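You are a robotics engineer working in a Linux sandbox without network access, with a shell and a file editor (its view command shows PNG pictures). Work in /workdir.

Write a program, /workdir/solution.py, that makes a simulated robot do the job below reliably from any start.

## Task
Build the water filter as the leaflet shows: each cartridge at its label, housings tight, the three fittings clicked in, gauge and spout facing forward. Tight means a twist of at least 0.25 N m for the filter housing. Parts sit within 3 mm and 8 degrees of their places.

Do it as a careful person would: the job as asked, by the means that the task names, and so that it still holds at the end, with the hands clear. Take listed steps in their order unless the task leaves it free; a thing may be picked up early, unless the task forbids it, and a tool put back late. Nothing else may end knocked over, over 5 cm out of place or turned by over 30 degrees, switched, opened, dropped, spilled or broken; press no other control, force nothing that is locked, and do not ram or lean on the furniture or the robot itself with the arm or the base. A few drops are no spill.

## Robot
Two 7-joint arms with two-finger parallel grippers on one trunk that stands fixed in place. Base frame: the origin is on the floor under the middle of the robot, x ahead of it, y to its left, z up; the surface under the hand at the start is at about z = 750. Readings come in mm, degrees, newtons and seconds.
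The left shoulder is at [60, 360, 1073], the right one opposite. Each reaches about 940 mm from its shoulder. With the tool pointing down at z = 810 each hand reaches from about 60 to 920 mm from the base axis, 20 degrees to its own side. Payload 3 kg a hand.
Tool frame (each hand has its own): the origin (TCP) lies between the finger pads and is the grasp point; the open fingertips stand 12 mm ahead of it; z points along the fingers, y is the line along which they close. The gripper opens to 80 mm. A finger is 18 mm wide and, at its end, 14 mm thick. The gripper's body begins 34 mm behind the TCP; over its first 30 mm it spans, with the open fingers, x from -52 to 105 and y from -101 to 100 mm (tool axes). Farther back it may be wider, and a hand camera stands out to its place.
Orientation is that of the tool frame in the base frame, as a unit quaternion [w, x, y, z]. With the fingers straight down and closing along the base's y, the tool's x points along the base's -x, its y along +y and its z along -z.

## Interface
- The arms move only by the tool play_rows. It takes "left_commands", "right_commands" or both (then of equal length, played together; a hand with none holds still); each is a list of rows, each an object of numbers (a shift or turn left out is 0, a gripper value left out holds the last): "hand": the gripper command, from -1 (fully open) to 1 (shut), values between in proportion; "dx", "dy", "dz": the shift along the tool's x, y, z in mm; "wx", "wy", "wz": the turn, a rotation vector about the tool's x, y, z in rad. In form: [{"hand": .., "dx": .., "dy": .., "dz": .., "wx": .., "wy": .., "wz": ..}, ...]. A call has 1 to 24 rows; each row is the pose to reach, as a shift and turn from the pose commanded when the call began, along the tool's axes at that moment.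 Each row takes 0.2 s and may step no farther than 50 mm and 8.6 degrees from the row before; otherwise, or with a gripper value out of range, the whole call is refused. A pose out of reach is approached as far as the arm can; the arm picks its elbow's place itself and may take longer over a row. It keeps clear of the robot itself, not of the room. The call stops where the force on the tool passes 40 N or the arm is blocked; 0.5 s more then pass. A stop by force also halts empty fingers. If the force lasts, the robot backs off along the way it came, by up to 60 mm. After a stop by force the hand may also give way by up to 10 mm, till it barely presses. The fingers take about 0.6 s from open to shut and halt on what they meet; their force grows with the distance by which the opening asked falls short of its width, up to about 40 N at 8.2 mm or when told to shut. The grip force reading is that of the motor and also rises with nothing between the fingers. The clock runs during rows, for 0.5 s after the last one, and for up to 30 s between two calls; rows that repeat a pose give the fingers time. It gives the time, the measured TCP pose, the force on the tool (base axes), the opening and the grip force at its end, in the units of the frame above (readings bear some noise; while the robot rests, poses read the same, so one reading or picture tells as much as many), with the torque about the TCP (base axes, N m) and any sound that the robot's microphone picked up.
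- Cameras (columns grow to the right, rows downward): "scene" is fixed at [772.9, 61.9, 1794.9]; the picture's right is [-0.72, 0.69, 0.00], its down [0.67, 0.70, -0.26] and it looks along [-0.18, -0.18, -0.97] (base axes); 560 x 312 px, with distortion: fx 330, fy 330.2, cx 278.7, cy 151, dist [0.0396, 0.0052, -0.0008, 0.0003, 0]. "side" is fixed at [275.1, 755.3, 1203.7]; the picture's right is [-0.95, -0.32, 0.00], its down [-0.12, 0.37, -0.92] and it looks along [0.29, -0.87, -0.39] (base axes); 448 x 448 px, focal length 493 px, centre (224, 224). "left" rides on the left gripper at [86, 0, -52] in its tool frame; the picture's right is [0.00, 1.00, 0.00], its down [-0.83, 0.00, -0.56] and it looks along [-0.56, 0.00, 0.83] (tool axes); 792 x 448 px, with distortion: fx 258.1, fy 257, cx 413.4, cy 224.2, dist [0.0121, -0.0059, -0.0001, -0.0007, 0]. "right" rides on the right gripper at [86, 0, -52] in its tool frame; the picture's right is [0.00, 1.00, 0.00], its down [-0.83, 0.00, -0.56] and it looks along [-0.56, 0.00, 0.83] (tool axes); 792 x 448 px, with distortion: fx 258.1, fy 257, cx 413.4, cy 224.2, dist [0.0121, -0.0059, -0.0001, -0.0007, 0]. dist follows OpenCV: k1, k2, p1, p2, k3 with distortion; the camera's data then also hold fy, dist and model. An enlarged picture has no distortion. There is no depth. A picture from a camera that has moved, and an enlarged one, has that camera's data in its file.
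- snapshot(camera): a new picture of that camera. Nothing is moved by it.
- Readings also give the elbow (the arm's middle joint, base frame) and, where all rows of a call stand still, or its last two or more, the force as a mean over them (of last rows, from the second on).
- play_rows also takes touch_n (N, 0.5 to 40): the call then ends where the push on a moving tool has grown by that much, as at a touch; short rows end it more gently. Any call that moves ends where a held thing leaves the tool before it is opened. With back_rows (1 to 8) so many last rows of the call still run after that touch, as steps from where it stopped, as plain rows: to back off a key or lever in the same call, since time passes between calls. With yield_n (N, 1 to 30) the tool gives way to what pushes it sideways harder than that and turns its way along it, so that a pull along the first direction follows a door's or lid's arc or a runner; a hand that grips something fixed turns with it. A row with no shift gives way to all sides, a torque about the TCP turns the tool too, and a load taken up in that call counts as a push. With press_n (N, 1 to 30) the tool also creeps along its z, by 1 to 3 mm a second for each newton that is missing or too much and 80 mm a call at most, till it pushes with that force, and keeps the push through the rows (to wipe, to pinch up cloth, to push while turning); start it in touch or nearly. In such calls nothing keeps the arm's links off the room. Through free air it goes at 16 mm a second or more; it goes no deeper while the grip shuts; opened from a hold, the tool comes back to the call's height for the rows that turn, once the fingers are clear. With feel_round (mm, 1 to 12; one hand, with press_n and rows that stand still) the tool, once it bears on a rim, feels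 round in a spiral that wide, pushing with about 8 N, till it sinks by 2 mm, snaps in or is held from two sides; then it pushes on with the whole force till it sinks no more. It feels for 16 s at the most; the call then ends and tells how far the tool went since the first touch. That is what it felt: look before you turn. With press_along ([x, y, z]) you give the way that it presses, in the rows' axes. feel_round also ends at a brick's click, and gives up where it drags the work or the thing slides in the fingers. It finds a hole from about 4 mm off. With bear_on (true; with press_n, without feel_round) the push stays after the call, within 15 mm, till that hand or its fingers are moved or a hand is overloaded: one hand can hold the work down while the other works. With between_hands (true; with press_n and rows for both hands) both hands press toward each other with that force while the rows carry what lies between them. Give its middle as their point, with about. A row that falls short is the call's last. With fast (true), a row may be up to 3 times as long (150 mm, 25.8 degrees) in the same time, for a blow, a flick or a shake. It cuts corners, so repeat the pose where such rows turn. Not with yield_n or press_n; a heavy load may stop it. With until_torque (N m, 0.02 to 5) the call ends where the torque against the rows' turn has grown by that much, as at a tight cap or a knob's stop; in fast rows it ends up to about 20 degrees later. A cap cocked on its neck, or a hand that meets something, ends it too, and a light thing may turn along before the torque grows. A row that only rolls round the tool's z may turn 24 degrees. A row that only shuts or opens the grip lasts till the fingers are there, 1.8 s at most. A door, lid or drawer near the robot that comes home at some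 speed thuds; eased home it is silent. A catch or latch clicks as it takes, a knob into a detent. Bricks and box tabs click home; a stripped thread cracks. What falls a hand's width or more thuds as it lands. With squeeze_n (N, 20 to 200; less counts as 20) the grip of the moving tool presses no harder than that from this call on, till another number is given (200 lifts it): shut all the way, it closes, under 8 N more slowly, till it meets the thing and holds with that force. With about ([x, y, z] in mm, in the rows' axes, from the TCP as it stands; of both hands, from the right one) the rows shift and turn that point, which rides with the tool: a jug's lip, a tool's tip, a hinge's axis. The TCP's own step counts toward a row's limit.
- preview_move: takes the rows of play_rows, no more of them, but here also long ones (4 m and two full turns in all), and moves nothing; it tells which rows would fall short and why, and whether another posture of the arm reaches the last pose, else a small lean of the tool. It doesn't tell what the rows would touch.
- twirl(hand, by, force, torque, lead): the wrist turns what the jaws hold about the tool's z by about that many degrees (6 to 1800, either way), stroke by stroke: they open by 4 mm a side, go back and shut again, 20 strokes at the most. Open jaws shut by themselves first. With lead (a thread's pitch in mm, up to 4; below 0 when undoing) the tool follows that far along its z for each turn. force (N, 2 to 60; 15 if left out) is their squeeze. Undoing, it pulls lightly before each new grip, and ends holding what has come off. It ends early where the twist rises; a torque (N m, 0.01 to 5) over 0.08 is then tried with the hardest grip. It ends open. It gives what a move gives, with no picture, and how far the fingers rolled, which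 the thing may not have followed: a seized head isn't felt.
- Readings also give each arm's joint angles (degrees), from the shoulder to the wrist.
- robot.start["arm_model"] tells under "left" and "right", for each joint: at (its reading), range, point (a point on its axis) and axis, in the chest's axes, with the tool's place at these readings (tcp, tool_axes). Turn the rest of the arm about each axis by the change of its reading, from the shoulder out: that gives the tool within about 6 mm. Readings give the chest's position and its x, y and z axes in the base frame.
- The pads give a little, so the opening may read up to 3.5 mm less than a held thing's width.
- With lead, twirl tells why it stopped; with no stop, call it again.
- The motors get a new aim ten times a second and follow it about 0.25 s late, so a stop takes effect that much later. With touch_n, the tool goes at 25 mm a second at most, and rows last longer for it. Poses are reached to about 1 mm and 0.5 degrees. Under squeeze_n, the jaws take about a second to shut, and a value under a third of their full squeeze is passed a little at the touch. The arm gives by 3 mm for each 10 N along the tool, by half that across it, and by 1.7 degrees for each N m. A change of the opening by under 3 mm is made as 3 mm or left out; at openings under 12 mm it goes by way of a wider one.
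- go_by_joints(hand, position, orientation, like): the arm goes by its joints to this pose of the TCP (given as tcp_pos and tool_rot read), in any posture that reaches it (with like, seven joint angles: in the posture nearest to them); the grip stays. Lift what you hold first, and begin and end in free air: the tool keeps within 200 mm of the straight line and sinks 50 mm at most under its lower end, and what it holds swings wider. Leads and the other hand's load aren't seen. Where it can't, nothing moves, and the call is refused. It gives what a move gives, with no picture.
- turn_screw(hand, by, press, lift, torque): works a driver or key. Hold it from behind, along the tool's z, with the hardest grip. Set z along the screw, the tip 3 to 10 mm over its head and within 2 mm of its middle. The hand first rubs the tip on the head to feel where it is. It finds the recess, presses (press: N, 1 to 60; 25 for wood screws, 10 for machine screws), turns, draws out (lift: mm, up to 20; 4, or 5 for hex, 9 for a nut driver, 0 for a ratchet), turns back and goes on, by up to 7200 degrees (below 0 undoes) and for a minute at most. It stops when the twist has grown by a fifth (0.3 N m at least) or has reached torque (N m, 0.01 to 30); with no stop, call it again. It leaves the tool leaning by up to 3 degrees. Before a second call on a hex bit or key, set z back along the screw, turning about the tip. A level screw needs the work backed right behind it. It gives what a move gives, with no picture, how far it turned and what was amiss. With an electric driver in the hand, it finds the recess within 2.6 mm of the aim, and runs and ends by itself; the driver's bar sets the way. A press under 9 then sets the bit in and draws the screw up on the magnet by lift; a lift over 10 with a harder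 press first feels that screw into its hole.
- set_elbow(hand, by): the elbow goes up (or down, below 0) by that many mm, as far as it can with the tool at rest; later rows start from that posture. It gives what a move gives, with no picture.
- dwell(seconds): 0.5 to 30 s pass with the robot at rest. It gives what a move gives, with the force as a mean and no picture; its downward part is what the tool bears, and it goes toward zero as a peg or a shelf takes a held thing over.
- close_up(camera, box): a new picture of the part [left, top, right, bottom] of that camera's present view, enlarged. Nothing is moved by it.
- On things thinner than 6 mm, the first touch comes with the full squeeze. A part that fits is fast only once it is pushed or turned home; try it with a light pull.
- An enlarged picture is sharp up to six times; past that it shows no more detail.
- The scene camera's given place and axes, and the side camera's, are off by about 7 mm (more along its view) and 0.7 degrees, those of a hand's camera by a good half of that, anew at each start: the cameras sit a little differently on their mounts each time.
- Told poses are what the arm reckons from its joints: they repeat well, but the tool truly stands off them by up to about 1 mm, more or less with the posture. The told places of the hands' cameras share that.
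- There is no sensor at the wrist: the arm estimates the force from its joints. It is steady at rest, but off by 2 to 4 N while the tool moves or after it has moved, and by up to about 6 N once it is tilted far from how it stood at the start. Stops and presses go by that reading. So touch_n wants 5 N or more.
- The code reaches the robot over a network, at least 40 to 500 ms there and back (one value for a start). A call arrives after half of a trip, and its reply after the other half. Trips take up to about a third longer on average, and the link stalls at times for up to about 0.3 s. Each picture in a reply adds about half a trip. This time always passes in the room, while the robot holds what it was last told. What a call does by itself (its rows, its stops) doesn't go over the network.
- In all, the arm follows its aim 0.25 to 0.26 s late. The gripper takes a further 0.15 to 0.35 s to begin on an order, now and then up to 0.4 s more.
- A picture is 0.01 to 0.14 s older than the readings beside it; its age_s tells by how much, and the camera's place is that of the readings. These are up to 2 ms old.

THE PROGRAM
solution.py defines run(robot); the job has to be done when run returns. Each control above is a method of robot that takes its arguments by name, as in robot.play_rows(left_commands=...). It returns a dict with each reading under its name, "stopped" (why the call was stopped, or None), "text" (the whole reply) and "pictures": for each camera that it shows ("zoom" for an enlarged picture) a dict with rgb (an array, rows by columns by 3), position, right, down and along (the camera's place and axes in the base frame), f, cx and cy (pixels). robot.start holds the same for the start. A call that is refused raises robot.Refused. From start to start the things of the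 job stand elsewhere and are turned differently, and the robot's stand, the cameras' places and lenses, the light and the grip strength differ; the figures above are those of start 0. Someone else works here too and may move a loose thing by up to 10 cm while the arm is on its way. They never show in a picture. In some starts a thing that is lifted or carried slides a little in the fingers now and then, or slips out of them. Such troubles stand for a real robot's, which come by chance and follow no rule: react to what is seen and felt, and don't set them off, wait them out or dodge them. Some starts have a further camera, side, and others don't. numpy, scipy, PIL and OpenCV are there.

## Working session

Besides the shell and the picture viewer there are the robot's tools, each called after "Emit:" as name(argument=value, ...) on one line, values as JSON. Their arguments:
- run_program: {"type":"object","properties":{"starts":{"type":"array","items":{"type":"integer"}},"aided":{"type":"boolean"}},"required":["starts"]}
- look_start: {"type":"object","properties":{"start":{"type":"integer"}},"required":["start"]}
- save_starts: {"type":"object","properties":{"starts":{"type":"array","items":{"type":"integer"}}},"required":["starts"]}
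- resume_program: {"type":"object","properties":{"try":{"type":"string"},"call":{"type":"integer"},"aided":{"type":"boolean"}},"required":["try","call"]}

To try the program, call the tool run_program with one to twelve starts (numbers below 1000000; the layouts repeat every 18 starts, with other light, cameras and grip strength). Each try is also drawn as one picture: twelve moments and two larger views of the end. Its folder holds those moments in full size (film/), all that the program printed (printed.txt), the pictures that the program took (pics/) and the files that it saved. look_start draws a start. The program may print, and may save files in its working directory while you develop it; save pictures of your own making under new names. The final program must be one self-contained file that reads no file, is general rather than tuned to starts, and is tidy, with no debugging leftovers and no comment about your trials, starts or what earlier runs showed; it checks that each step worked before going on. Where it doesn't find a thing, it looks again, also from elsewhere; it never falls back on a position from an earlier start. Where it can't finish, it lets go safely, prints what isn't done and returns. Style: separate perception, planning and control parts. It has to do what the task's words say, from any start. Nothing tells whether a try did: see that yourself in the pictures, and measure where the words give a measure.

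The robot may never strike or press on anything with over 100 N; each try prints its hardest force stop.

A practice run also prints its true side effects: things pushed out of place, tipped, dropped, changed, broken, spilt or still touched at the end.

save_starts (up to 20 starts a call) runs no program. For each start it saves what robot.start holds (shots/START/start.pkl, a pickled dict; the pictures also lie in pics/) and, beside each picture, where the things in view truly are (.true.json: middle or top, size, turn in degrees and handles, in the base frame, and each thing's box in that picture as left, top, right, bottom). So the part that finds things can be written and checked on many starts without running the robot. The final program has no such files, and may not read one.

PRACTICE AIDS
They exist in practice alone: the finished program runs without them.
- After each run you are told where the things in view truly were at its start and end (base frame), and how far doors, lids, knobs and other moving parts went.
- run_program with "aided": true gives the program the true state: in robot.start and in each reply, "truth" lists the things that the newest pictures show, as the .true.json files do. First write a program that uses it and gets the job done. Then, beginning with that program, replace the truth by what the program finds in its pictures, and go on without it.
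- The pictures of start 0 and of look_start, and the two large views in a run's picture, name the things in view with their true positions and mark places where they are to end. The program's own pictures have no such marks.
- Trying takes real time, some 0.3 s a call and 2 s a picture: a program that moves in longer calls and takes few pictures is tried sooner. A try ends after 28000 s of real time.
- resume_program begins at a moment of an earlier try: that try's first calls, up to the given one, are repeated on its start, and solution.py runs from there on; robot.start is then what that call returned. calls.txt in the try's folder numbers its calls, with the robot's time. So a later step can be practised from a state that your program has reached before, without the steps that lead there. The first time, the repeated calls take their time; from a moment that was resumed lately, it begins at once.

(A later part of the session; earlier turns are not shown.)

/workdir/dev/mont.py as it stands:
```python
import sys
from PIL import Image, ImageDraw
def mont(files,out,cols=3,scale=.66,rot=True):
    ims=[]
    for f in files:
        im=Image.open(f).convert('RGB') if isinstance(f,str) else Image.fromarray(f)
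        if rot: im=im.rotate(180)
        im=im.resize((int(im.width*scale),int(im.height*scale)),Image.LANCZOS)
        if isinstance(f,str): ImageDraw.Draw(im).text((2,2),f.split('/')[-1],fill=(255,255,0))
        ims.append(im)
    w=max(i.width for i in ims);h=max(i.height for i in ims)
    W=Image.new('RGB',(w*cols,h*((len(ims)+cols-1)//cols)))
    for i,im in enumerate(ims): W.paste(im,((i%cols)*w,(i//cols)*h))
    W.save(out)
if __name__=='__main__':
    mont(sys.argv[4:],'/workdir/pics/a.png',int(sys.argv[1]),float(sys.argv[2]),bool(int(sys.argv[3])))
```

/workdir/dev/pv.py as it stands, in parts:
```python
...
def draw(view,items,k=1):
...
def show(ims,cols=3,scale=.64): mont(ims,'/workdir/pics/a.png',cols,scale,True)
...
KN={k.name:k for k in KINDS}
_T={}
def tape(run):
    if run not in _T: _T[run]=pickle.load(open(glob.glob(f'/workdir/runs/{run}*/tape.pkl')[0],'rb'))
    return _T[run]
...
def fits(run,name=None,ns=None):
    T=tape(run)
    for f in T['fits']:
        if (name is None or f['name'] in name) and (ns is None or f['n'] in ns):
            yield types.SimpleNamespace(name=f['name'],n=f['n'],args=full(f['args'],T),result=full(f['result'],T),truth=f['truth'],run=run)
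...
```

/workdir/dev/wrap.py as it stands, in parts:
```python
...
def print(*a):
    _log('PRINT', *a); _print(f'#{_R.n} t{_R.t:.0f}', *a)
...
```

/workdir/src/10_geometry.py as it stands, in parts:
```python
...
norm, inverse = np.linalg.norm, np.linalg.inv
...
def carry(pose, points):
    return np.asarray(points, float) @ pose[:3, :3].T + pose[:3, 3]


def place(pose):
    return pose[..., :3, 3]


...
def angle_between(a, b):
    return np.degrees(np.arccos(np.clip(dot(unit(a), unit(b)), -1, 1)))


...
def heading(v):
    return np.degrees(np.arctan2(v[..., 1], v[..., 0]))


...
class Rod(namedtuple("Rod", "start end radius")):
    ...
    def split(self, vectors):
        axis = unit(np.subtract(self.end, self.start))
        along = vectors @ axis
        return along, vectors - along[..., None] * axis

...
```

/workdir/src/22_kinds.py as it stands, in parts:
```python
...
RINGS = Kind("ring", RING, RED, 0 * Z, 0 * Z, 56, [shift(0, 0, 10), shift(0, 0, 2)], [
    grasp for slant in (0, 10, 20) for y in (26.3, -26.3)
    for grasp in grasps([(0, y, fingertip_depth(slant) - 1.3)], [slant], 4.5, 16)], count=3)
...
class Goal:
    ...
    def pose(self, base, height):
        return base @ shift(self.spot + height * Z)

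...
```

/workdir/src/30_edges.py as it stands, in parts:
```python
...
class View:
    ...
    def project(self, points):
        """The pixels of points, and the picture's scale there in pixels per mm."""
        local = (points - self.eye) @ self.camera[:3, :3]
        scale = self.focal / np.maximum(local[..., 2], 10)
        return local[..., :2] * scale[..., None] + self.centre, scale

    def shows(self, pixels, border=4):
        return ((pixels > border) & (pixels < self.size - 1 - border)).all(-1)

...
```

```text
truly, at the end (base frame, mm): sealing ring middle [759.0, 51.0, 783.0], turned -77.0 degrees; sediment cartridge middle [759.0, 50.0, 833.0], turned -120.0 degrees; end cap middle [758.0, -35.0, 868.0], turned -16.0 degrees; sealing ring middle [759.0, -34.0, 783.0], turned -118.0 degrees; carbon cartridge middle [758.0, -35.0, 833.0], turned 95.0 degrees; end cap middle [760.0, 50.0, 868.0], turned 0.0 degrees; sealing ring middle [759.0, -120.0, 783.0], turned -99.0 degrees; mineral cartridge middle [759.0, -120.0, 833.0], turned -148.0 degrees; end cap middle [759.0, -120.0, 868.0], turned 6.0 degrees; filter housing middle [759.0, 50.0, 833.0], turned -98.0 degrees; filter housing middle [759.0, -35.0, 833.0], turned -45.0 degrees; filter housing middle [758.0, -120.0, 833.0], turned -105.0 degrees; hose connector middle [725.0, 105.0, 805.0], turned 145.0 degrees; pressure gauge middle [779.0, 105.0, 813.0], turned -90.0 degrees; spout middle [698.0, -175.0, 842.0], turned -90.0 degrees
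truly, parts that move: red hot water paddle turns from 0 (shut) to 20 (open) degrees: -0 at the start, -0 to -0 on the way, -0 at the end
#147 t248 Setback: DROP carbon row 7/15 at [758.0, 31.0, 892.0].
#246 t430 Setback: DROP sediment row 1/12 at [716.0, 188.0, 856.0].
#296 t531 Setback: DROP cap row 8/19 at [673.0, 18.0, 904.0].
#346 t630 Setback: DROP cap row 0/17 at [760.0, 264.0, 806.0].
#395 t728 Setback: DROP cap row 5/15 at [707.0, 137.0, 876.0].
#498 t942 Setback: DROP housing row 5/19 at [791.0, -257.0, 912.0].
#524 t1006 Setback: a part slipped out of the fingers.
#645 t1246 Setback: DROP housing row 19/31 at [720.0, -298.0, 862.0].
#735 t1440 Setback: DROP gauge row 12/39 at [558.0, 215.0, 821.0].
#832 t1630 Setback: DROP connector row 3/12 at [596.0, 58.0, 797.0].
#908 t1768 Setback: DROP spout row 2/11 at [659.0, -240.0, 887.0].
#949 t1851 The water filter is built.
calls 949 pics 200 t 1851 cpu 559

start 65: the program ran to its end; ended at 1963 s after 640 calls; force stops 0; side effects: none; picture: runs/024_start65/film.png
truly, at the start (base frame, mm): sealing ring middle [495.0, 100.0, 765.0], turned -90.0 degrees; sediment cartridge middle [776.0, 194.0, 791.0], turned 78.0 degrees; end cap middle [625.0, 310.0, 761.0], turned -90.0 degrees; sealing ring middle [495.0, 15.0, 765.0], turned -90.0 degrees; carbon cartridge middle [630.0, 230.0, 793.0], turned -90.0 degrees; end cap middle [547.0, 299.0, 761.0], turned 132.0 degrees; sealing ring middle [495.0, -70.0, 765.0], turned -90.0 degrees; mineral cartridge middle [710.0, 310.0, 793.0], turned -90.0 degrees; end cap middle [545.0, 230.0, 761.0], turned -90.0 degrees; filter housing middle [700.0, -200.0, 802.0], turned -90.0 degrees; filter housing middle [727.0, -319.0, 782.0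], turned -1.0 degrees; filter housing middle [559.0, -277.0, 783.0], turned -91.0 degrees; hose connector middle [541.0, 170.0, 763.0], turned 101.0 degrees; pressure gauge middle [465.0, 270.0, 787.0], turned -90.0 degrees; spout middle [492.0, -220.0, 815.0], turned -90.0 degrees; leaflet middle [870.0, -225.0, 883.0], turned -90.0 degrees
truly, at the end (base frame, mm): sealing ring middle [657.0, -71.0, 783.0], turned -72.0 degrees; sediment cartridge middle [657.0, 99.0, 833.0], turned 172.0 degrees; end cap middle [690.0, -38.0, 789.0], turned 172.0 degrees; sealing ring middle [657.0, 99.0, 783.0], turned -71.0 degrees; carbon cartridge middle [657.0, 14.0, 833.0], turned -120.0 degrees; end cap middle [657.0, 14.0, 868.0], turned 113.0 degrees; sealing ring middle [657.0, 15.0, 783.0], turned -96.0 degrees; mineral cartridge middle [656.0, -70.0, 833.0], turned -130.0 degrees; end cap middle [656.0, -70.0, 868.0], turned -70.0 degrees; filter housing middle [700.0, -200.0, 802.0], turned -90.0 degrees; filter housing middle [727.0, -319.0, 782.0], turned -1.0 degrees; filter housing middle [559.0, -277.0, 783.0], turned -91.0 degrees; hose connector middle [541.0, 170.0, 763.0], turned 101.0 degrees; pressure gauge middle [465.0, 270.0, 787.0], turned -90.0 degrees; spout middle [492.0, -220.0, 815.0], turned -90.0 degrees; spray bottle trigger middle [680.0, -608.0, 975.0], turned to -0.0 degrees (shut 0.0, open 20.0)
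truly, parts that move: spray bottle trigger turns from 0 (shut) to 20 (open) degrees: -0 at the start, -0 to -0 on the way, -0 at the end; red hot water paddle turns from 0 (shut) to 20 (open) degrees: -0 at the start, -0 to -0 on the way, -0 at the end; blue cold water paddle turns from 0 (shut) to 20 (open) degrees: -0 at the start, -0 to -0 on the way, -0 at the end
#164 t315 Setback: DROP sediment row 0/12 at [781.0, 194.0, 837.0].
#235 t473 Setback: DROP cap row 13/20 at [670.0, -29.0, 904.0].
#310 t628 Setback: the cap does not come free.
#325 t656 Setback: no cap is seen where a hand can take it.
#337 t707 Setback: no cap is seen where a hand can take it.
#349 t757 Setback: no cap is seen where a hand can take it.
#361 t806 Setback: no cap is seen where a hand can take it.
#373 t855 Setback: no cap is seen where a hand can take it.
#385 t904 Setback: no cap is seen where a hand can take it.
#397 t956 Setback: no cap is seen where a hand can take it.
#409 t1008 Setback: no cap is seen where a hand can take it.
#421 t1058 Setback: no cap is seen where a hand can take it.
#433 t1109 Setback: no cap is seen where a hand can take it.
#446 t1161 Setback: no cap is seen where a hand can take it.
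#458 t1210 Setback: no cap is seen where a hand can take it.
#470 t1261 Setback: no cap is seen where a hand can take it.
#482 t1312 Setback: no cap is seen where a hand can take it.
#494 t1363 Setback: no cap is seen where a hand can take it.
#506 t1413 Setback: no cap is seen where a hand can take it.
#518 t1462 Setback: no cap is seen where a hand can take it.
#530 t1509 Setback: no cap is seen where a hand can take it.
#543 t1562 Setback: no cap is seen where a hand can take it.
#555 t1610 Setback: no cap is seen where a hand can take it.
#567 t1659 Setback: no cap is seen where a hand can take it.
#579 t1710 Setback: no cap is seen where a hand can take it.
#591 t1761 Setback: no cap is seen where a hand can take it.
#611 t1850 Setback: no cap is seen where a hand can take it.
#612 t1852 Setback: the right arm fell short of its aim.
#613 t1854 Setback: the right arm fell short of its aim.
#627 t1878 Setback: no cap is seen where a hand can take it.
#639 t1930 Setback: no cap is seen where a hand can take it.
#640 t1963 Not done: cap, housing, housing, housing, gauge, connector, spout.
calls 640 pics 216 t 1963 cpu 944
```

```bash
cd /workdir/dev; cat > look.py <<'E'
"""look.py cols RUN:N:KIND ... : the survey pictures around a lost part"""
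from pv import *
from pv import _T
def lost(run,n,k):
    T=tape(run);f0=min((x for x in T['fits'] if x['n']>=n and x['name']=='find_parts' and x['args'][0][1]==k.name),key=lambda x:x['n'])
    f=[f for f in fits(run,['find_parts'],[f0['n']]) if f.args[0] is k][-1]
    tr={str(t['centre']):t for v in f0['args'][1] for t in T['tape'][v[1]][2]['truth'] if {'cap':'end cap'}.get(k.name,k.name) in t['name'] and 'centre' in t and 'holder' not in t['name']}
    cs=[np.array(t['centre']) for t in tr.values()]
    cs=[c for c in cs if all(norm(p.middle-c)>(5 if k is RINGS else 8) for p in f.args[3] if p.kind is k)]
    return f,cs
if __name__=='__main__':
    ims=[]
    for a in sys.argv[2:]:
        run,n,k=a.split(':');k=KN[k];f,cs=lost(run,int(n),k);bench=f.args[2]
        c=min(cs,key=lambda c:norm(c-place(bench.base)))
        print(a,np.round(carry(inverse(bench.board),c)),[(np.round(p.middle-c).tolist(),round(float(p.score),2),round(angle_between(p.pose[:3,2],Z)),round(heading(p.pose[:3,2]))) for p in f.result if norm(p.middle-c)<40])
        vs=[v for v in f.args[1] if v.shows(v.project(c)[0],25)]
        for v in sorted(vs,key=lambda v:norm(v.eye-c))[:2]:
            im=draw(v,[(k.shape,p.pose) for p in f.result if norm(p.middle-c)<40][:0],2);u=(v.project(c)[0]*2).astype(int)
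            ims.append(np.pad(im,((130,130),(160,160),(0,0)))[u[1]:u[1]+260,u[0]:u[0]+320])
        _T.clear()
    show(ims,int(sys.argv[1]),1)
E
python look.py 4 024_start54:150:ring 024_start55:700:ring 024_start62:400:ring 024_start56:165:mineral 024_start57:240:carbon 024_start61:240:mineral 024_start63:240:mineral 024_start58:420:cap 024_start59:445:cap 024_start65:330:cap
```

```text
024_start54:150:ring [  71. -100.   38.] [([3.0, 1.0, -2.0], 0.52, 16, -74)]
024_start55:700:ring [ 64. -83.  38.] [([-1.0, 0.0, 1.0], 0.68, 19, 148)]
024_start62:400:ring [61. 82. 38.] []
024_start56:165:mineral [153. 107.  20.] [([1.0, 1.0, 0.0], 0.63, 90, 176)]
024_start57:240:carbon [342.  67.  15.] [([1.0, 1.0, 0.0], 0.93, 90, 106)]
024_start61:240:mineral [147. -52.  20.] [([1.0, -1.0, 0.0], 0.65, 90, 122)]
024_start63:240:mineral [167. -63.  20.] [([2.0, 0.0, 0.0], 0.72, 90, 84)]
024_start58:420:cap [ 60. -47.  46.] [([3.0, 0.0, 1.0], 0.79, 50, 87)]
024_start59:445:cap [ 63.  96. 122.] []
024_start65:330:cap [100. -54.  34.] [([0.0, 1.0, -2.0], 0.76, 0, 0)]
```

View /workdir/pics/a.png

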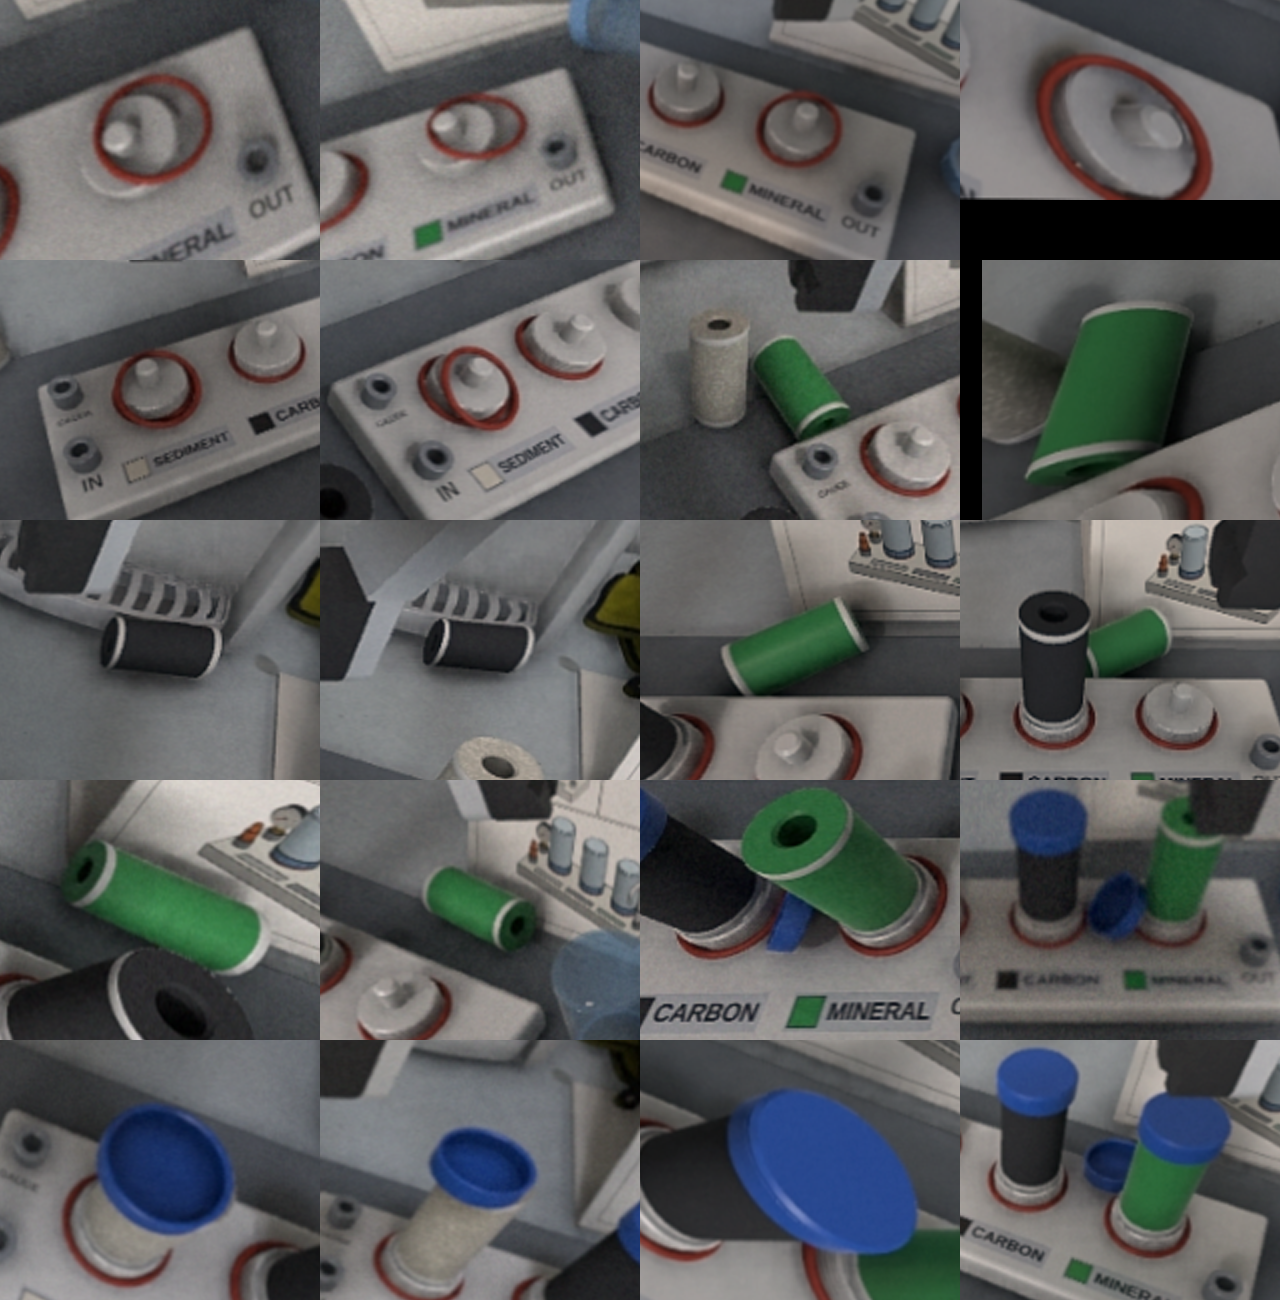

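```bash
cd /workdir; wc -l src/*.py; ls dev runs | tail -60; cat src/22_kinds.py
```

```text
  175 src/10_geometry.py
  181 src/20_shapes.py
  153 src/22_kinds.py
  196 src/30_edges.py
  362 src/32_find.py
  276 src/40_plan.py
  189 src/50_control.py
  434 src/60_job.py
 1966 total
v.py
wrap.py
x1.py

runs:
002_start0
003_start0
004_start2
005_start1
006_start1
007_start3
008_start1
009_start1
010_start1
011_start1
012_start13
012_start3
015_start22
016_start18
016_start20
016_start21
016_start23
016_start25
016_start28
016_start33
017_start6
018_start6
019_start1
020_start1
021_start1
022_start36
022_start37
022_start38
022_start39
022_start40
022_start41
022_start42
022_start43
022_start44
022_start45
022_start47
022_start48
023_start46
023_start49
023_start50
023_start51
023_start52
023_start53
024_start54
024_start55
024_start56
024_start57
024_start58
024_start59
024_start60
024_start61
024_start62
024_start63
024_start64
024_start65

# What stands about: in the board's frame, and in the base's.
LEAFLET = shift(183, -240, -5) @ turn(Y, -54.1)  # its x runs up the sheet
FURNITURE = [
    Block((-170, -350, -1), (170, 350, 0)),
    Block((0, -212, 0), (330, 212, 1), LEAFLET),
    Block((328, 40, 380), (450, 290, 400)),  # the water dispenser
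    Block((70, -580, 0), (110, -375, 14)),  # a toothbrush
    Rod(np.array([90, -623, 0]), np.array([90, -623, 260]), 75),  # a spray bottle
    *[Block(rail + (-34, -12.5, 0), rail + (34, 12.5, 7.5)) for rail in RAILS],
    *[Rod(spot, spot + 13 * Z, 10) for spot in HOLDERS.values()]]
BASE_SOLIDS = [
    Block((-73.5, -160, -1), (43.5, 160, 0)),
    *[Rod(seat, seat + height * Z, radius) for seat in SEATS for height, radius in ((14, 23.5), (30, 7))],
    *[Rod(port, port + 13.5 * Z, 10) for port in PORTS.values()]]

# A grasp is the tool's pose in a part's frame; slant is the angle between fingers and part.
Grasp = namedtuple("Grasp", "pose width opening slant")


def grasps(points, slants, width, opening, spins=(0,), rolls=(0,)):
    """Grasps at points of a part, spun about the part's axis and rolled about the tool's."""
    return [Grasp(turn(Z, spin) @ shift(point) @ turn(Y, -slant) @ DOWN @ turn(Z, roll + side),
                  width, opening, abs(slant))
            for point, slant, spin, roll, side in itertools.product(points, slants, spins, rolls, (0, 180))]


def fingertip_depth(slant):
    """How far slanted fingers reach below the TCP."""
    return 12 * math.cos(math.radians(slant)) + 9 * math.sin(math.radians(slant))


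@dataclass(eq=False)
class Kind:
    """A sort of part.  Its z runs from the end that goes in first to the other end."""
    name: str
    shape: Shape
    key: np.ndarray  # its telltale colour,
    spot: np.ndarray  # and a point that has this colour
    middle: np.ndarray
    size: float
    rests: list  # poses in which it lies still on a surface at z = 0
    grasps: list
    count: int = 1
    round: bool = True  # whether a turn about its z makes no difference
    stem: bool = False  # whether it is a fitting, which stands only in a holder

    def outline(self):
        return np.vstack([solid.skin(6) for solid in self.shape.solids or [Rod(-2 * Z, 2 * Z, 28.5)]])


def lying(height, roll=0, dip=0):
    return shift(0, 0, height) @ turn(Y, 90 + dip) @ turn(Z, roll)


def cartridge(name, key):
    return Kind(name, cartridge_shape(key), key, 45 * Z, 38 * Z, 76, [SAME, lying(20)],
                grasps([61 * Z], (0, 15, 30, 45, 55), 39, 58) + grasps([28 * Z, 48 * Z], (70, 90), 39, 56))


RINGS = Kind("ring", RING, RED, 0 * Z, 0 * Z, 56, [shift(0, 0, 10), shift(0, 0, 2)], [
    grasp for slant in (0, 10, 20) for y in (26.3, -26.3)
    for grasp in grasps([(0, y, fingertip_depth(slant) - 1.3)], [slant], 4.5, 16)], count=3)
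SEDIMENT, CARBON, MINERAL = cartridge("sediment", BEIGE), cartridge("carbon", DARK), cartridge("mineral", GREEN)
CAPS = Kind("cap", CAP, BLUE, 8 * Z, 6 * Z, 46, [SAME], [
    grasp for slant in (0, 12, 24)
    for grasp in grasps([(fingertip_depth(slant) + 1.5) * Z], [slant], 45, 60)], count=3)
HOUSINGS = Kind("housing", housing_shape(), PALE_BLUE, 47 * Z, 47.5 * Z, 95, [SAME, lying(28, dip=0.6)],
                grasps([79 * Z], (0, 15, 30), 54, 68) + grasps([(-2, 0, 82)], (40, 50), 54, 68)
                + grasps([(-2, 0, z) for z in (28, 47, 66)], (70, 90), 54, 66), count=3)
GAUGE = Kind("gauge", gauge_shape(), BRASS, 14 * Z, 31 * Z, 62,
             [shift(0, 0, 1), lying(8.6, 0, 0.6), lying(8.6, 180, 0.6)],
             grasps([50 * Z], (0, 15, 28), 16, 30, (90, -90)) + grasps([(-7.5, 0, 45)], (45,), 37.5, 50, (0, 180))
             + grasps([(-5, 0, 43.5)], (90,), 37.5, 50, (0, 180), range(-45, 46, 15))
             + grasps([(-6, 0, 14)], (90,), 16, 26, (0, 180)), round=False, stem=True)
CONNECTOR = Kind("connector", connector_shape(), ORANGE, 23 * Z, 23 * Z, 46, [shift(0, 0, 1), lying(9, dip=2)],
                 grasps([31 * Z], (0, 15, 30), 15.5, 28) + grasps([(-7.5, 0, 30)], (45,), 15.5, 28)
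                 + grasps([(-5, 0, z) for z in (14, 23, 32)], (90,), 15.8, 25)
                 + grasps([(-6.8, 0, 23)], (90,), 45, 55, rolls=(90,)), stem=True)
SPOUT = Kind("spout", spout_shape(), LIGHT, np.array([-28, 0, 114]), np.array([-27, 0, 59]), 118,
             [shift(0, 0, 1), lying(7.5, 90, 1), lying(7.5, -90, 1)],
             grasps([(-4, 0, 99)], (0, 15, -15, 30), 9.5, 26)
             + grasps([(-8.5, 0, 34)], (45,), 14.5, 28, (90, -90)) + grasps([(-6, 0, 34)], (90,), 14.5, 28, (90, -90)),
             round=False, stem=True)
CARTRIDGES = [SEDIMENT, CARBON, MINERAL]
KINDS = [RINGS, CAPS, CONNECTOR, MINERAL, HOUSINGS, GAUGE, CARBON, SEDIMENT, SPOUT]


def in_holder(kind, pose):
    return kind.stem and pose[2, 2] > 0.5


@dataclass(eq=False)
class Part:
    kind: Kind
    pose: np.ndarray
    score: float = 1.0

    @property
    def middle(self):
        return carry(self.pose, self.kind.middle)

    @property
    def upright(self):
        return self.pose[2, 2] > 0.85

    @property
    def solids(self):
        return [solid.at(self.pose) for solid in self.kind.shape.solids]

    @property
    def outline(self):
        return carry(self.pose, self.kind.outline)


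OPEN, PLACED, DONE = "open", "placed", "done"  # a placed part has yet to be made fast and checked


@dataclass(eq=False)
class Goal:
    """A part's place on the base: heights are those of the part's lower end."""
    kind: Kind
    spot: np.ndarray
    entry: float  # where it meets what it goes onto,
    landing: float  # where it is let go,
    home: float  # and where it ends
    state: str = OPEN
    turned: float = 0  # how far a housing has been screwed

    @property
    def play(self):
        """A part that stops less than this above its landing is past the entry."""
        return min(0.6 * (self.entry - self.landing), 20)

    def pose(self, base, height):
        return base @ shift(self.spot + height * Z)

    def part(self, base):
        return Part(self.kind, self.pose(base, self.home if self.state == DONE else self.landing))


def leaflet_steps(labels):
    """The leaflet's steps in their order; within a step the order is free."""
    return [
        [Goal(RINGS, seat, 32, 15.5, 2) for seat in SEATS],
        [Goal(kind, seat, 30, 14, 14) for kind, seat in zip(labels[::-1], SEATS[::-1])],
        [Goal(CAPS, seat, 90, 81, 81) for seat in SEATS[::-1]],
        [Goal(HOUSINGS, seat, 93, 12, 4.5) for seat in SEATS],
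        [Goal(kind, PORTS[kind.name], 14, 2, 1) for kind in (GAUGE, CONNECTOR)],
        [Goal(SPOUT, PORTS["spout"], 14, 2, 1)]]
```

```bash
cd /workdir; cat src/60_job.py
```

```text
# ======================================================================================
# The job
# ======================================================================================

PARKING = {side: shift(430, 380 * sign, 1080) @ DOWN for side, sign in SIDES.items()}
LOOKOUTS = {"left": [(-90, 0), (-90, 260), (50, 230)], "right": [(-90, -260), (50, -240)]}
LOOKOUT_HEIGHT = 255
THREAD_PITCH, THREAD_TURN = 2.5, 1080
TIGHT = 0.35  # N m, with a margin for the error of the reading
MOST_ROUNDS, MOST_SETBACKS = 110, 20

Load = namedtuple("Load", "move hold")  # hold is the carried part's pose in the tool frame


class Job:
    """The leaflet's steps, each made of looking, planning, moving and checking."""

    def __init__(self, robot):
        self.arms = {side: Arm(robot, side) for side in SIDES}
        self.planner = Planner({side: arm.shoulder for side, arm in self.arms.items()})
        self.world, self.load, self.surveys = None, None, 0

    # ---- getting about

    def travel(self, arm, target):
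        if target is not PARKING[arm.side]:
            self.make_way(arm)
        points = hand_outline(5 * math.ceil(arm.width / 5))[0]
        loaded = self.load is not None and self.load.move.side == arm.side
        if loaded:
            points = np.vstack([points, carry(self.load.hold, self.load.move.part.kind.outline)])
        relief = Relief(self.world.bench.solids(self.world.parts()))
        arm.fly(*route(arm.shoulder, arm.pose, arm.roll, target, points, relief, loaded))

    def park(self, arm):
        if gap(arm.pose, PARKING[arm.side])[0] > 30:
            self.travel(arm, PARKING[arm.side])
            if np.abs(arm.joints - arm.easy_joints)[[2, 4]].max() > 35:
                arm.unwind(PARKING[arm.side])

    def make_way(self, arm):
        for other in self.arms.values():
            if other is not arm:
                self.park(other)

    def in_reach(self, arm, tools):
        """Whether the robot's own preview finds that the arm can go through these tool poses."""
        self.make_way(arm)
        above = at_height(tools[0], max(tools[0][2, 3], 900))
        way = glide(arm.shoulder, arm.pose, arm.roll, above, 44)[::-5][::-1]
        short = arm.shortfall([*way, *tools])
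        if short is not None:
            self.planner.shunned.append((arm.side, tools[np.clip(short - len(way), 0, len(tools) - 1)]))
        return short is None

    @contextlib.contextmanager
    def trying(self, arm, tool):
        """Have the planner shun a tool pose if what is done at it gets blocked."""
        try:
            yield
        except Blocked:
            self.planner.shunned.append((arm.side, tool))
            raise

    # ---- looking

    def find_bench(self):
        for yaw in (None, 0, 30, -30):
            for arm in self.arms.values() if yaw is not None else ():
                arm.fly(glide(arm.shoulder, arm.pose, arm.roll, PARKING[arm.side] @ turn(Z, yaw), 44)[1:])
            views = [arm.snapshot() for arm in self.arms.values()]
            board = find_board(views)
            base = find_base(views, board.pose)
            if board.score > BOARD.likely and base.score > BASE.likely:
                return Bench(board.pose, base.pose)
        raise Setback("the base is not to be seen")

    def calibrate(self, arm):
        """Learn how the hand's camera sits, from pictures of the base."""
        def picture(x, y, z, yaw, lean):
            tool = bench.base @ shift(x, y * sign, z) @ turn(Z, yaw * sign) @ turn(Y, -lean) @ DOWN
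            self.travel(arm, within_reach(arm.shoulder, tool))
            return arm.zoom(carry(bench.base, lattice((-65, 35), (-150, 150), (0, 30))))

        bench, sign = self.world.bench, SIDES[arm.side]
        for z in (170, 195):
            arm.mount_error = SAME
            rolled = [picture(-86, 60, z, yaw * sign - 12, 0) for yaw in (-80, 0, 80)]
            tilted = [[picture(-130, 120, z, -35, 22)], [picture(-40, -20, z + 20, 10, -15)]]
            mount_error, base = calibrate([rolled, *tilted], bench.base)
            if base.score > 0.5:
                arm.mount_error, bench.base = mount_error, level(base.pose)
                return
            bench.base = find_base([arm.snapshot()], bench.board).pose
        raise Setback(f"the {arm.side} camera does not show the base clearly")

    def overview(self, arm):
        """Pictures of the arm's side of the board, from other places at each survey."""
        views, yaw = [], (0, 25, -25)[self.surveys % 3]
        for x, y in LOOKOUTS[arm.side]:
            tool = self.world.bench.board @ shift(x, y - 2 * yaw, LOOKOUT_HEIGHT) @ turn(Z, yaw) @ DOWN
            self.travel(arm, within_reach(arm.shoulder, tool))
            views.append(arm.snapshot())
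        return views

    def survey(self):
        """Look over the whole bench; the first time, also calibrate the cameras and read the labels."""
        first, views = self.surveys == 0, []
        if first:
            self.world = World(self.find_bench(), leaflet_steps(CARTRIDGES))
        for arm in self.arms.values():
            if first:
                self.calibrate(arm)
            views += self.overview(arm)
        if first:
            self.world.steps = leaflet_steps(read_labels(views, self.world.bench.base))
        self.world.take_stock(views)
        self.surveys += 1

    def sight_base(self, arm, spot, blockers=()):
        """Refit the base to a picture of the part of it around a spot (base frame)."""
        bench = self.world.bench
        region = np.clip(spot + lattice((-70, 50), (-110, 110), (0, 60)), (-70, -155, 0), (35, 155, 60))
        base = locate(assembly(self.world.goals), bench.base, spot, arm.zoom(carry(bench.base, region)), blockers, 0.5)
        if base.score < BASE.likely:
            raise Setback("the base is not where it was")
        bench.base = base.pose

    # ---- moving one part

    def choose_move(self, goals):
        """The next move toward the first of these goals that allows one."""
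        world = self.world
        for goal in goals:
            in_the_way = world.in_the_way(goal)
            parts = [part for part in world.loose if part.kind is goal.kind and set(in_the_way) <= {part}]
            for _ in range(4 if parts else 0):
                move = min((self.planner.next_move(part, goal, world.bench, world.parts(but=part)) for part in parts),
                           key=lambda option: option.cost)
                if np.isinf(move.cost):
                    break
                if all(self.in_reach(self.arms[move.side], [tool]) for tool in (move.pick, move.drop)):
                    return move
        raise Setback(f"no {goals[0].kind.name} is seen where a hand can take it")

    def aim(self, arm, move):
        """Look at the part from above; the tool pose that takes it, or None if the move needs a new plan."""
        part, world = move.part, self.world
        above, views = shift(45 * Z) @ run_up(move.pick), []
        for tool in (beside(arm.shoulder, above), above):
            self.travel(arm, tool)
            arm.grip(move.grasp.opening)
            views.append(arm.zoom(part.outline, 14))
        seen = look_closely(part, views, world.bench, world.blockers(but=part))
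        if seen.score < part.kind.shape.likely:
            world.doubted.append(part)
            raise Setback(f"the {part.kind.name} is not where it was")
        believed, part.pose = part.pose, seen.pose
        if apart(part.kind, believed, seen.pose) > 6:
            return None
        if part.kind.round:
            slide = shift(part.middle - carry(believed, part.kind.middle))
            return around(part.middle, tilt(believed[:3, 2], seen.pose[:3, 2])) @ slide @ move.pick
        return seen.pose @ inverse(believed) @ move.pick

    def pick_up(self, arm, move, tool):
        part, grasp = move.part, move.grasp
        probe = 2.5 * (part.kind is RINGS)  # a ring is pinched just over the top that it lies on
        arm.settle(at_height(run_up(tool), arm.height))
        if arm.feel(run_up(tool), shift(-probe * Z) @ tool, slack=3 + probe) > 3 + probe:
            raise Blocked(f"the fingers met something beside the {part.kind.name}")
        arm.settle(at_height(tool, arm.height + 0.7 if probe else max(arm.height, tool[2, 3])))
        arm.grip(0)
        if abs(arm.width - grasp.width) > 2.5:
            raise Blocked(f"the fingers did not close on the {part.kind.name}")
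        hold = inverse(arm.pose) @ tool @ inverse(grasp.pose)
        hold[1, 3] = inverse(grasp.pose)[1, 3]  # the fingers centre what they close on
        if not any(arm.lift(16, 4) for _ in range(2)):
            raise Blocked(f"the {part.kind.name} does not come free")
        self.world.loose.remove(part)
        self.load = Load(move, hold)

    def holds(self, arm):
        return self.load is not None and arm.shut and abs(arm.width - self.load.move.grasp.width) < 3.5

    def sight_target(self, arm, target, goal):
        """Look at the held part and at where it goes; the part's pose there, as now seen."""
        (move, hold), bench = self.load, self.world.bench
        kind, tool = move.part.kind, target @ inverse(hold)
        self.travel(arm, within_reach(arm.shoulder, shift(20 * Z - 25 * unit(tool[:3, 0] * (1, 1, 0))) @ tool))
        if not self.holds(arm):
            raise Setback(f"the {kind.name} is no longer in the fingers")
        held = look_at_held(kind, hold, move.pick, arm.zoom(carry(arm.pose @ hold, kind.outline), 10))
        self.load = Load(move, held.pose)
        blockers = Part(kind, arm.pose @ held.pose).solids
        if goal:
            before = bench.base
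            self.sight_base(arm, goal.spot, blockers)
            return bench.base @ inverse(before) @ target
        if in_holder(kind, target):
            holder = shift(place(target) - place(kind.rests[0]))
            seen = locate(HOLDER, holder, 0 * Z, arm.zoom(place(holder)[None], 40), blockers, 0.1)
            return seen.pose @ inverse(holder) @ target if seen.score > HOLDER.likely else target
        return target

    def face_forward(self, arm, target):
        """Turn a spout that stands in its port the right way, as it is fast once it has clicked."""
        kind = self.load.move.part.kind
        for _ in range(3 if kind is SPOUT else 0):
            standing = at_height(target, (arm.pose @ self.load.hold)[2, 3])
            seen = look_at_facing(kind, standing, arm.zoom(carry(standing, kind.outline), 15), self.world.blockers())
            askew = wrapped(heading(seen.pose[:3, 0]) - heading(target[:3, 0]))
            if seen.score < kind.shape.likely or abs(askew) < 2.5:
                return
            arm.line(around(place(target), turn(Z, -askew)) @ arm.commanded, 3)

    def set_down(self, arm, target, goal=None):
        """Lower the held part onto or into its target; a fitting is pushed into its port till it clicks."""
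        kind, clicks = self.load.move.part.kind, arm.clicks
        guided, latching = goal or in_holder(kind, target), goal and kind.stem
        play = goal.play if goal else 6 if guided else 14
        for attempt in range(3):
            target = self.sight_target(arm, target, goal)
            tool = target @ inverse(self.load.hold)
            arm.settle(at_height(tool, arm.height))
            arm.feel(shift(-6 * Z) @ tool, slack=6 + play / 2)
            if guided and kind is not RINGS and arm.height > tool[2, 3] + (0 if attempt else play):
                arm.feel_round()
                arm.feel(at_height(arm.pose, tool[2, 3] - 6), slack=6 + play / 2)
            landed = arm.height < tool[2, 3] + play
            if landed and latching and arm.clicks == clicks:
                self.face_forward(arm, target)
                arm.push_down()
            if landed and (not latching or arm.clicks > clicks or not arm.lift(8, 1.5)):
                return
        raise Blocked(f"the {kind.name} does not go into its place")

    def let_go(self, arm, goal=None):
        """Open the hand and back away from the part, which is now on its seat or loose."""
        (move, hold), self.load = self.load, None
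        kind = move.part.kind
        if goal:
            goal.state, goal.turned = DONE if kind.stem else PLACED, 0
        else:
            self.world.loose.append(Part(kind, self.world.bench.levelled(kind, arm.pose @ hold)))
        if kind is RINGS:
            arm.release_ring(-np.sign(hold[1, 3]))
        else:
            arm.grip(move.grasp.opening)
        arm.line(run_up(arm.pose), 12)

    def carry_out(self, move):
        arm = self.arms[move.side]
        with self.trying(arm, move.pick):
            tool = self.aim(arm, move)
            if tool is None:
                return
            self.pick_up(arm, move, tool)
        with self.trying(arm, move.drop):
            self.set_down(arm, move.drop @ inverse(move.grasp.pose), move.goal)
            self.let_go(arm, move.goal)
            if move.goal and move.goal.state == PLACED and move.part.kind is not HOUSINGS:
                self.finish(arm, move.goal)

    # ---- making parts fast

    def finish(self, arm, goal):
        """Press a ring down, and see that the part is at home; the hand is over the seat."""
        world = self.world
        if goal.kind is RINGS:
            self.press_ring(arm, goal)
        self.travel(arm, shift(30 * Z) @ arm.pose)
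        self.sight_base(arm, goal.spot, goal.part(world.bench.base).solids)
        home = goal.pose(world.bench.base, goal.home)
        seen = look_at_seated(goal.kind, home, arm.zoom(carry(home, goal.kind.outline), 12), world.blockers(but=goal))
        if seen.score < goal.kind.shape.likely or apart(goal.kind, seen.pose, home) > 3.5:
            goal.state = OPEN
            world.loose.append(Part(goal.kind, *seen))
            raise Blocked(f"the {goal.kind.name} is not seated")
        goal.state = DONE

    def revisit(self, goal):
        """Bring a hand over a part that is on its seat, and finish it."""
        costs, tools = self.planner.seatings(goal, self.world.bench, self.world.parts(but=goal))
        if np.isinf(costs.min()):
            raise Setback(f"no hand gets to the {goal.kind.name} on its seat")
        best = np.unravel_index(costs.argmin(), costs.shape)
        arm = self.arms[list(SIDES)[best[0]]]
        with self.trying(arm, tools[best]):
            self.travel(arm, run_up(tools[best]))
            self.sight_base(arm, goal.spot, goal.part(self.world.bench.base).solids)
            self.finish(arm, goal)

    def press_ring(self, arm, goal):
        """Push a ring down its boss with both fingertips."""
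        slant = angle_between(arm.pose[:3, 2], -Z)
        tips = place(goal.pose(self.world.bench.base, goal.home + 2.2 + fingertip_depth(slant)))
        tool = shift(tips - place(arm.pose)) @ arm.pose
        arm.settle(at_height(tool, arm.height))
        arm.grip(49)
        arm.feel(shift(-3 * Z) @ tool, slack=4.5)

    def choose_stroke(self, goal):
        world = self.world
        home = goal.pose(world.bench.base, goal.home)
        relief = Relief(world.bench.solids([part for part in world.parts()
                                            if norm((part.middle - place(home))[:2]) > 20]))
        for _ in range(4):
            stroke = self.planner.screw_stroke(home, relief)
            if np.isinf(stroke.cost):
                break
            angles = spaced(0, stroke.sweep, 25)
            if self.in_reach(self.arms[stroke.side], [home @ turn(Z, -angle) @ stroke.start for angle in angles]):
                return stroke
        raise Setback("no hand can turn the housing")

    def screw(self, arm, goal, stroke):
        """Grip the housing, turn it by one stroke and let go; tell whether it is tight."""
        axis, start = stroke.grasp.pose[2, :3], arm.pose
        quick = 7.5 if stroke.grasp.slant else 20
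        arm.grip(0)
        if abs(arm.width - stroke.grasp.width) > 2.5:
            goal.state = OPEN if arm.width < 50 else PLACED
            raise Blocked("the housing is not between the fingers")
        brisk = float(np.clip(THREAD_TURN - 180 - goal.turned, 0, stroke.sweep))
        resists = (arm.spin(axis, brisk, THREAD_PITCH, quick, until_torque=0.6)
                   or arm.spin(axis, stroke.sweep - brisk, THREAD_PITCH, 4, until_torque=0.45))
        if resists:
            arm.wring(axis, TIGHT + 0.25)
        swept = wrapped(heading(start[:3, 1]) - heading(arm.pose[:3, 1]), 150)
        goal.turned += max(swept, 20)
        loaded = arm.torque[2]
        arm.grip(stroke.grasp.opening - 4)
        if resists and loaded - arm.torque[2] > TIGHT:
            return True
        arm.spin(axis, -swept, THREAD_PITCH, quick)
        return False

    def tighten(self, goal):
        """Screw a housing down its whole thread till it is tight."""
        stroke, bench = self.choose_stroke(goal), self.world.bench
        arm = self.arms[stroke.side]
        start = goal.pose(bench.base, goal.home + 2) @ stroke.start
        with self.trying(arm, start):
            self.travel(arm, shift(50 * Z) @ around(carry(bench.base, goal.spot), turn(Z, -stroke.sweep / 2)) @ start)
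            arm.grip(stroke.grasp.opening - 4)
            self.sight_base(arm, goal.spot, goal.part(bench.base).solids)
            start = goal.pose(bench.base, goal.home + 2) @ stroke.start
            self.travel(arm, start)
            arm.settle(at_height(start, arm.height))
            if arm.feel(start) > 3:
                raise Blocked("the fingers met the housing's top")
            while goal.turned < 1.6 * THREAD_TURN:
                arm.settle(start)
                if self.screw(arm, goal, stroke):
                    arm.line(shift(40 * Z) @ arm.pose, 12)
                    goal.state = DONE
                    return
        goal.state = OPEN
        raise Setback("the housing does not get tight")

    # ---- the whole

    def put_back(self, arm):
        move = self.load.move
        try:
            self.set_down(arm, move.part.pose)
        except Setback:
            if not self.holds(arm):
                raise
            self.travel(arm, move.pick)
            arm.settle(at_height(move.pick, arm.height))
            arm.feel(shift(-3 * Z) @ move.pick, slack=6)
        self.let_go(arm)

    def make_safe(self):
        """Put down whatever a hand holds and take both hands clear."""
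        if self.load and self.holds(self.arms[self.load.move.side]):
            self.put_back(self.arms[self.load.move.side])
        self.load = None
        for arm in self.arms.values():
            if arm.shut:
                arm.grip(arm.width + 12)
            if arm.height < 940:
                arm.line(at_height(arm.pose, 945), 20)
        for arm in self.arms.values() if self.world else ():
            try:
                self.park(arm)
            except Blocked:
                arm.unwind(PARKING[arm.side])

    def advance(self):
        """Do the next thing that the leaflet asks for."""
        goals = self.world.due()
        placed = next((goal for goal in goals if goal.state == PLACED), None)
        if placed is None:
            self.carry_out(self.choose_move(goals))
        elif placed.kind is HOUSINGS:
            self.tighten(placed)
        else:
            self.revisit(placed)

    def build(self):
        """Work through the leaflet; after a setback, make safe and look over the bench again."""
        setbacks, unsure = 0, True
        for _ in range(MOST_ROUNDS):
            try:
                if unsure:
                    self.make_safe()
                    self.survey()
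                    unsure = False
                if not self.world.due():
                    return
                self.advance()
            except Setback as setback:
                print(f"Setback: {setback}.")
                setbacks, unsure = setbacks + 1, True
                if setbacks > MOST_SETBACKS:
                    return

    def report(self):
        goals = self.world.goals if self.world else itertools.chain(*leaflet_steps(CARTRIDGES))
        missing = [goal.kind.name for goal in goals if goal.state != DONE]
        print(f"Not done: {', '.join(missing)}." if missing else "The water filter is built.")


def run(robot):
    job = Job(robot)
    job.build()
    for _ in range(2):
        with contextlib.suppress(Setback):
            job.make_safe()
    job.report()
```

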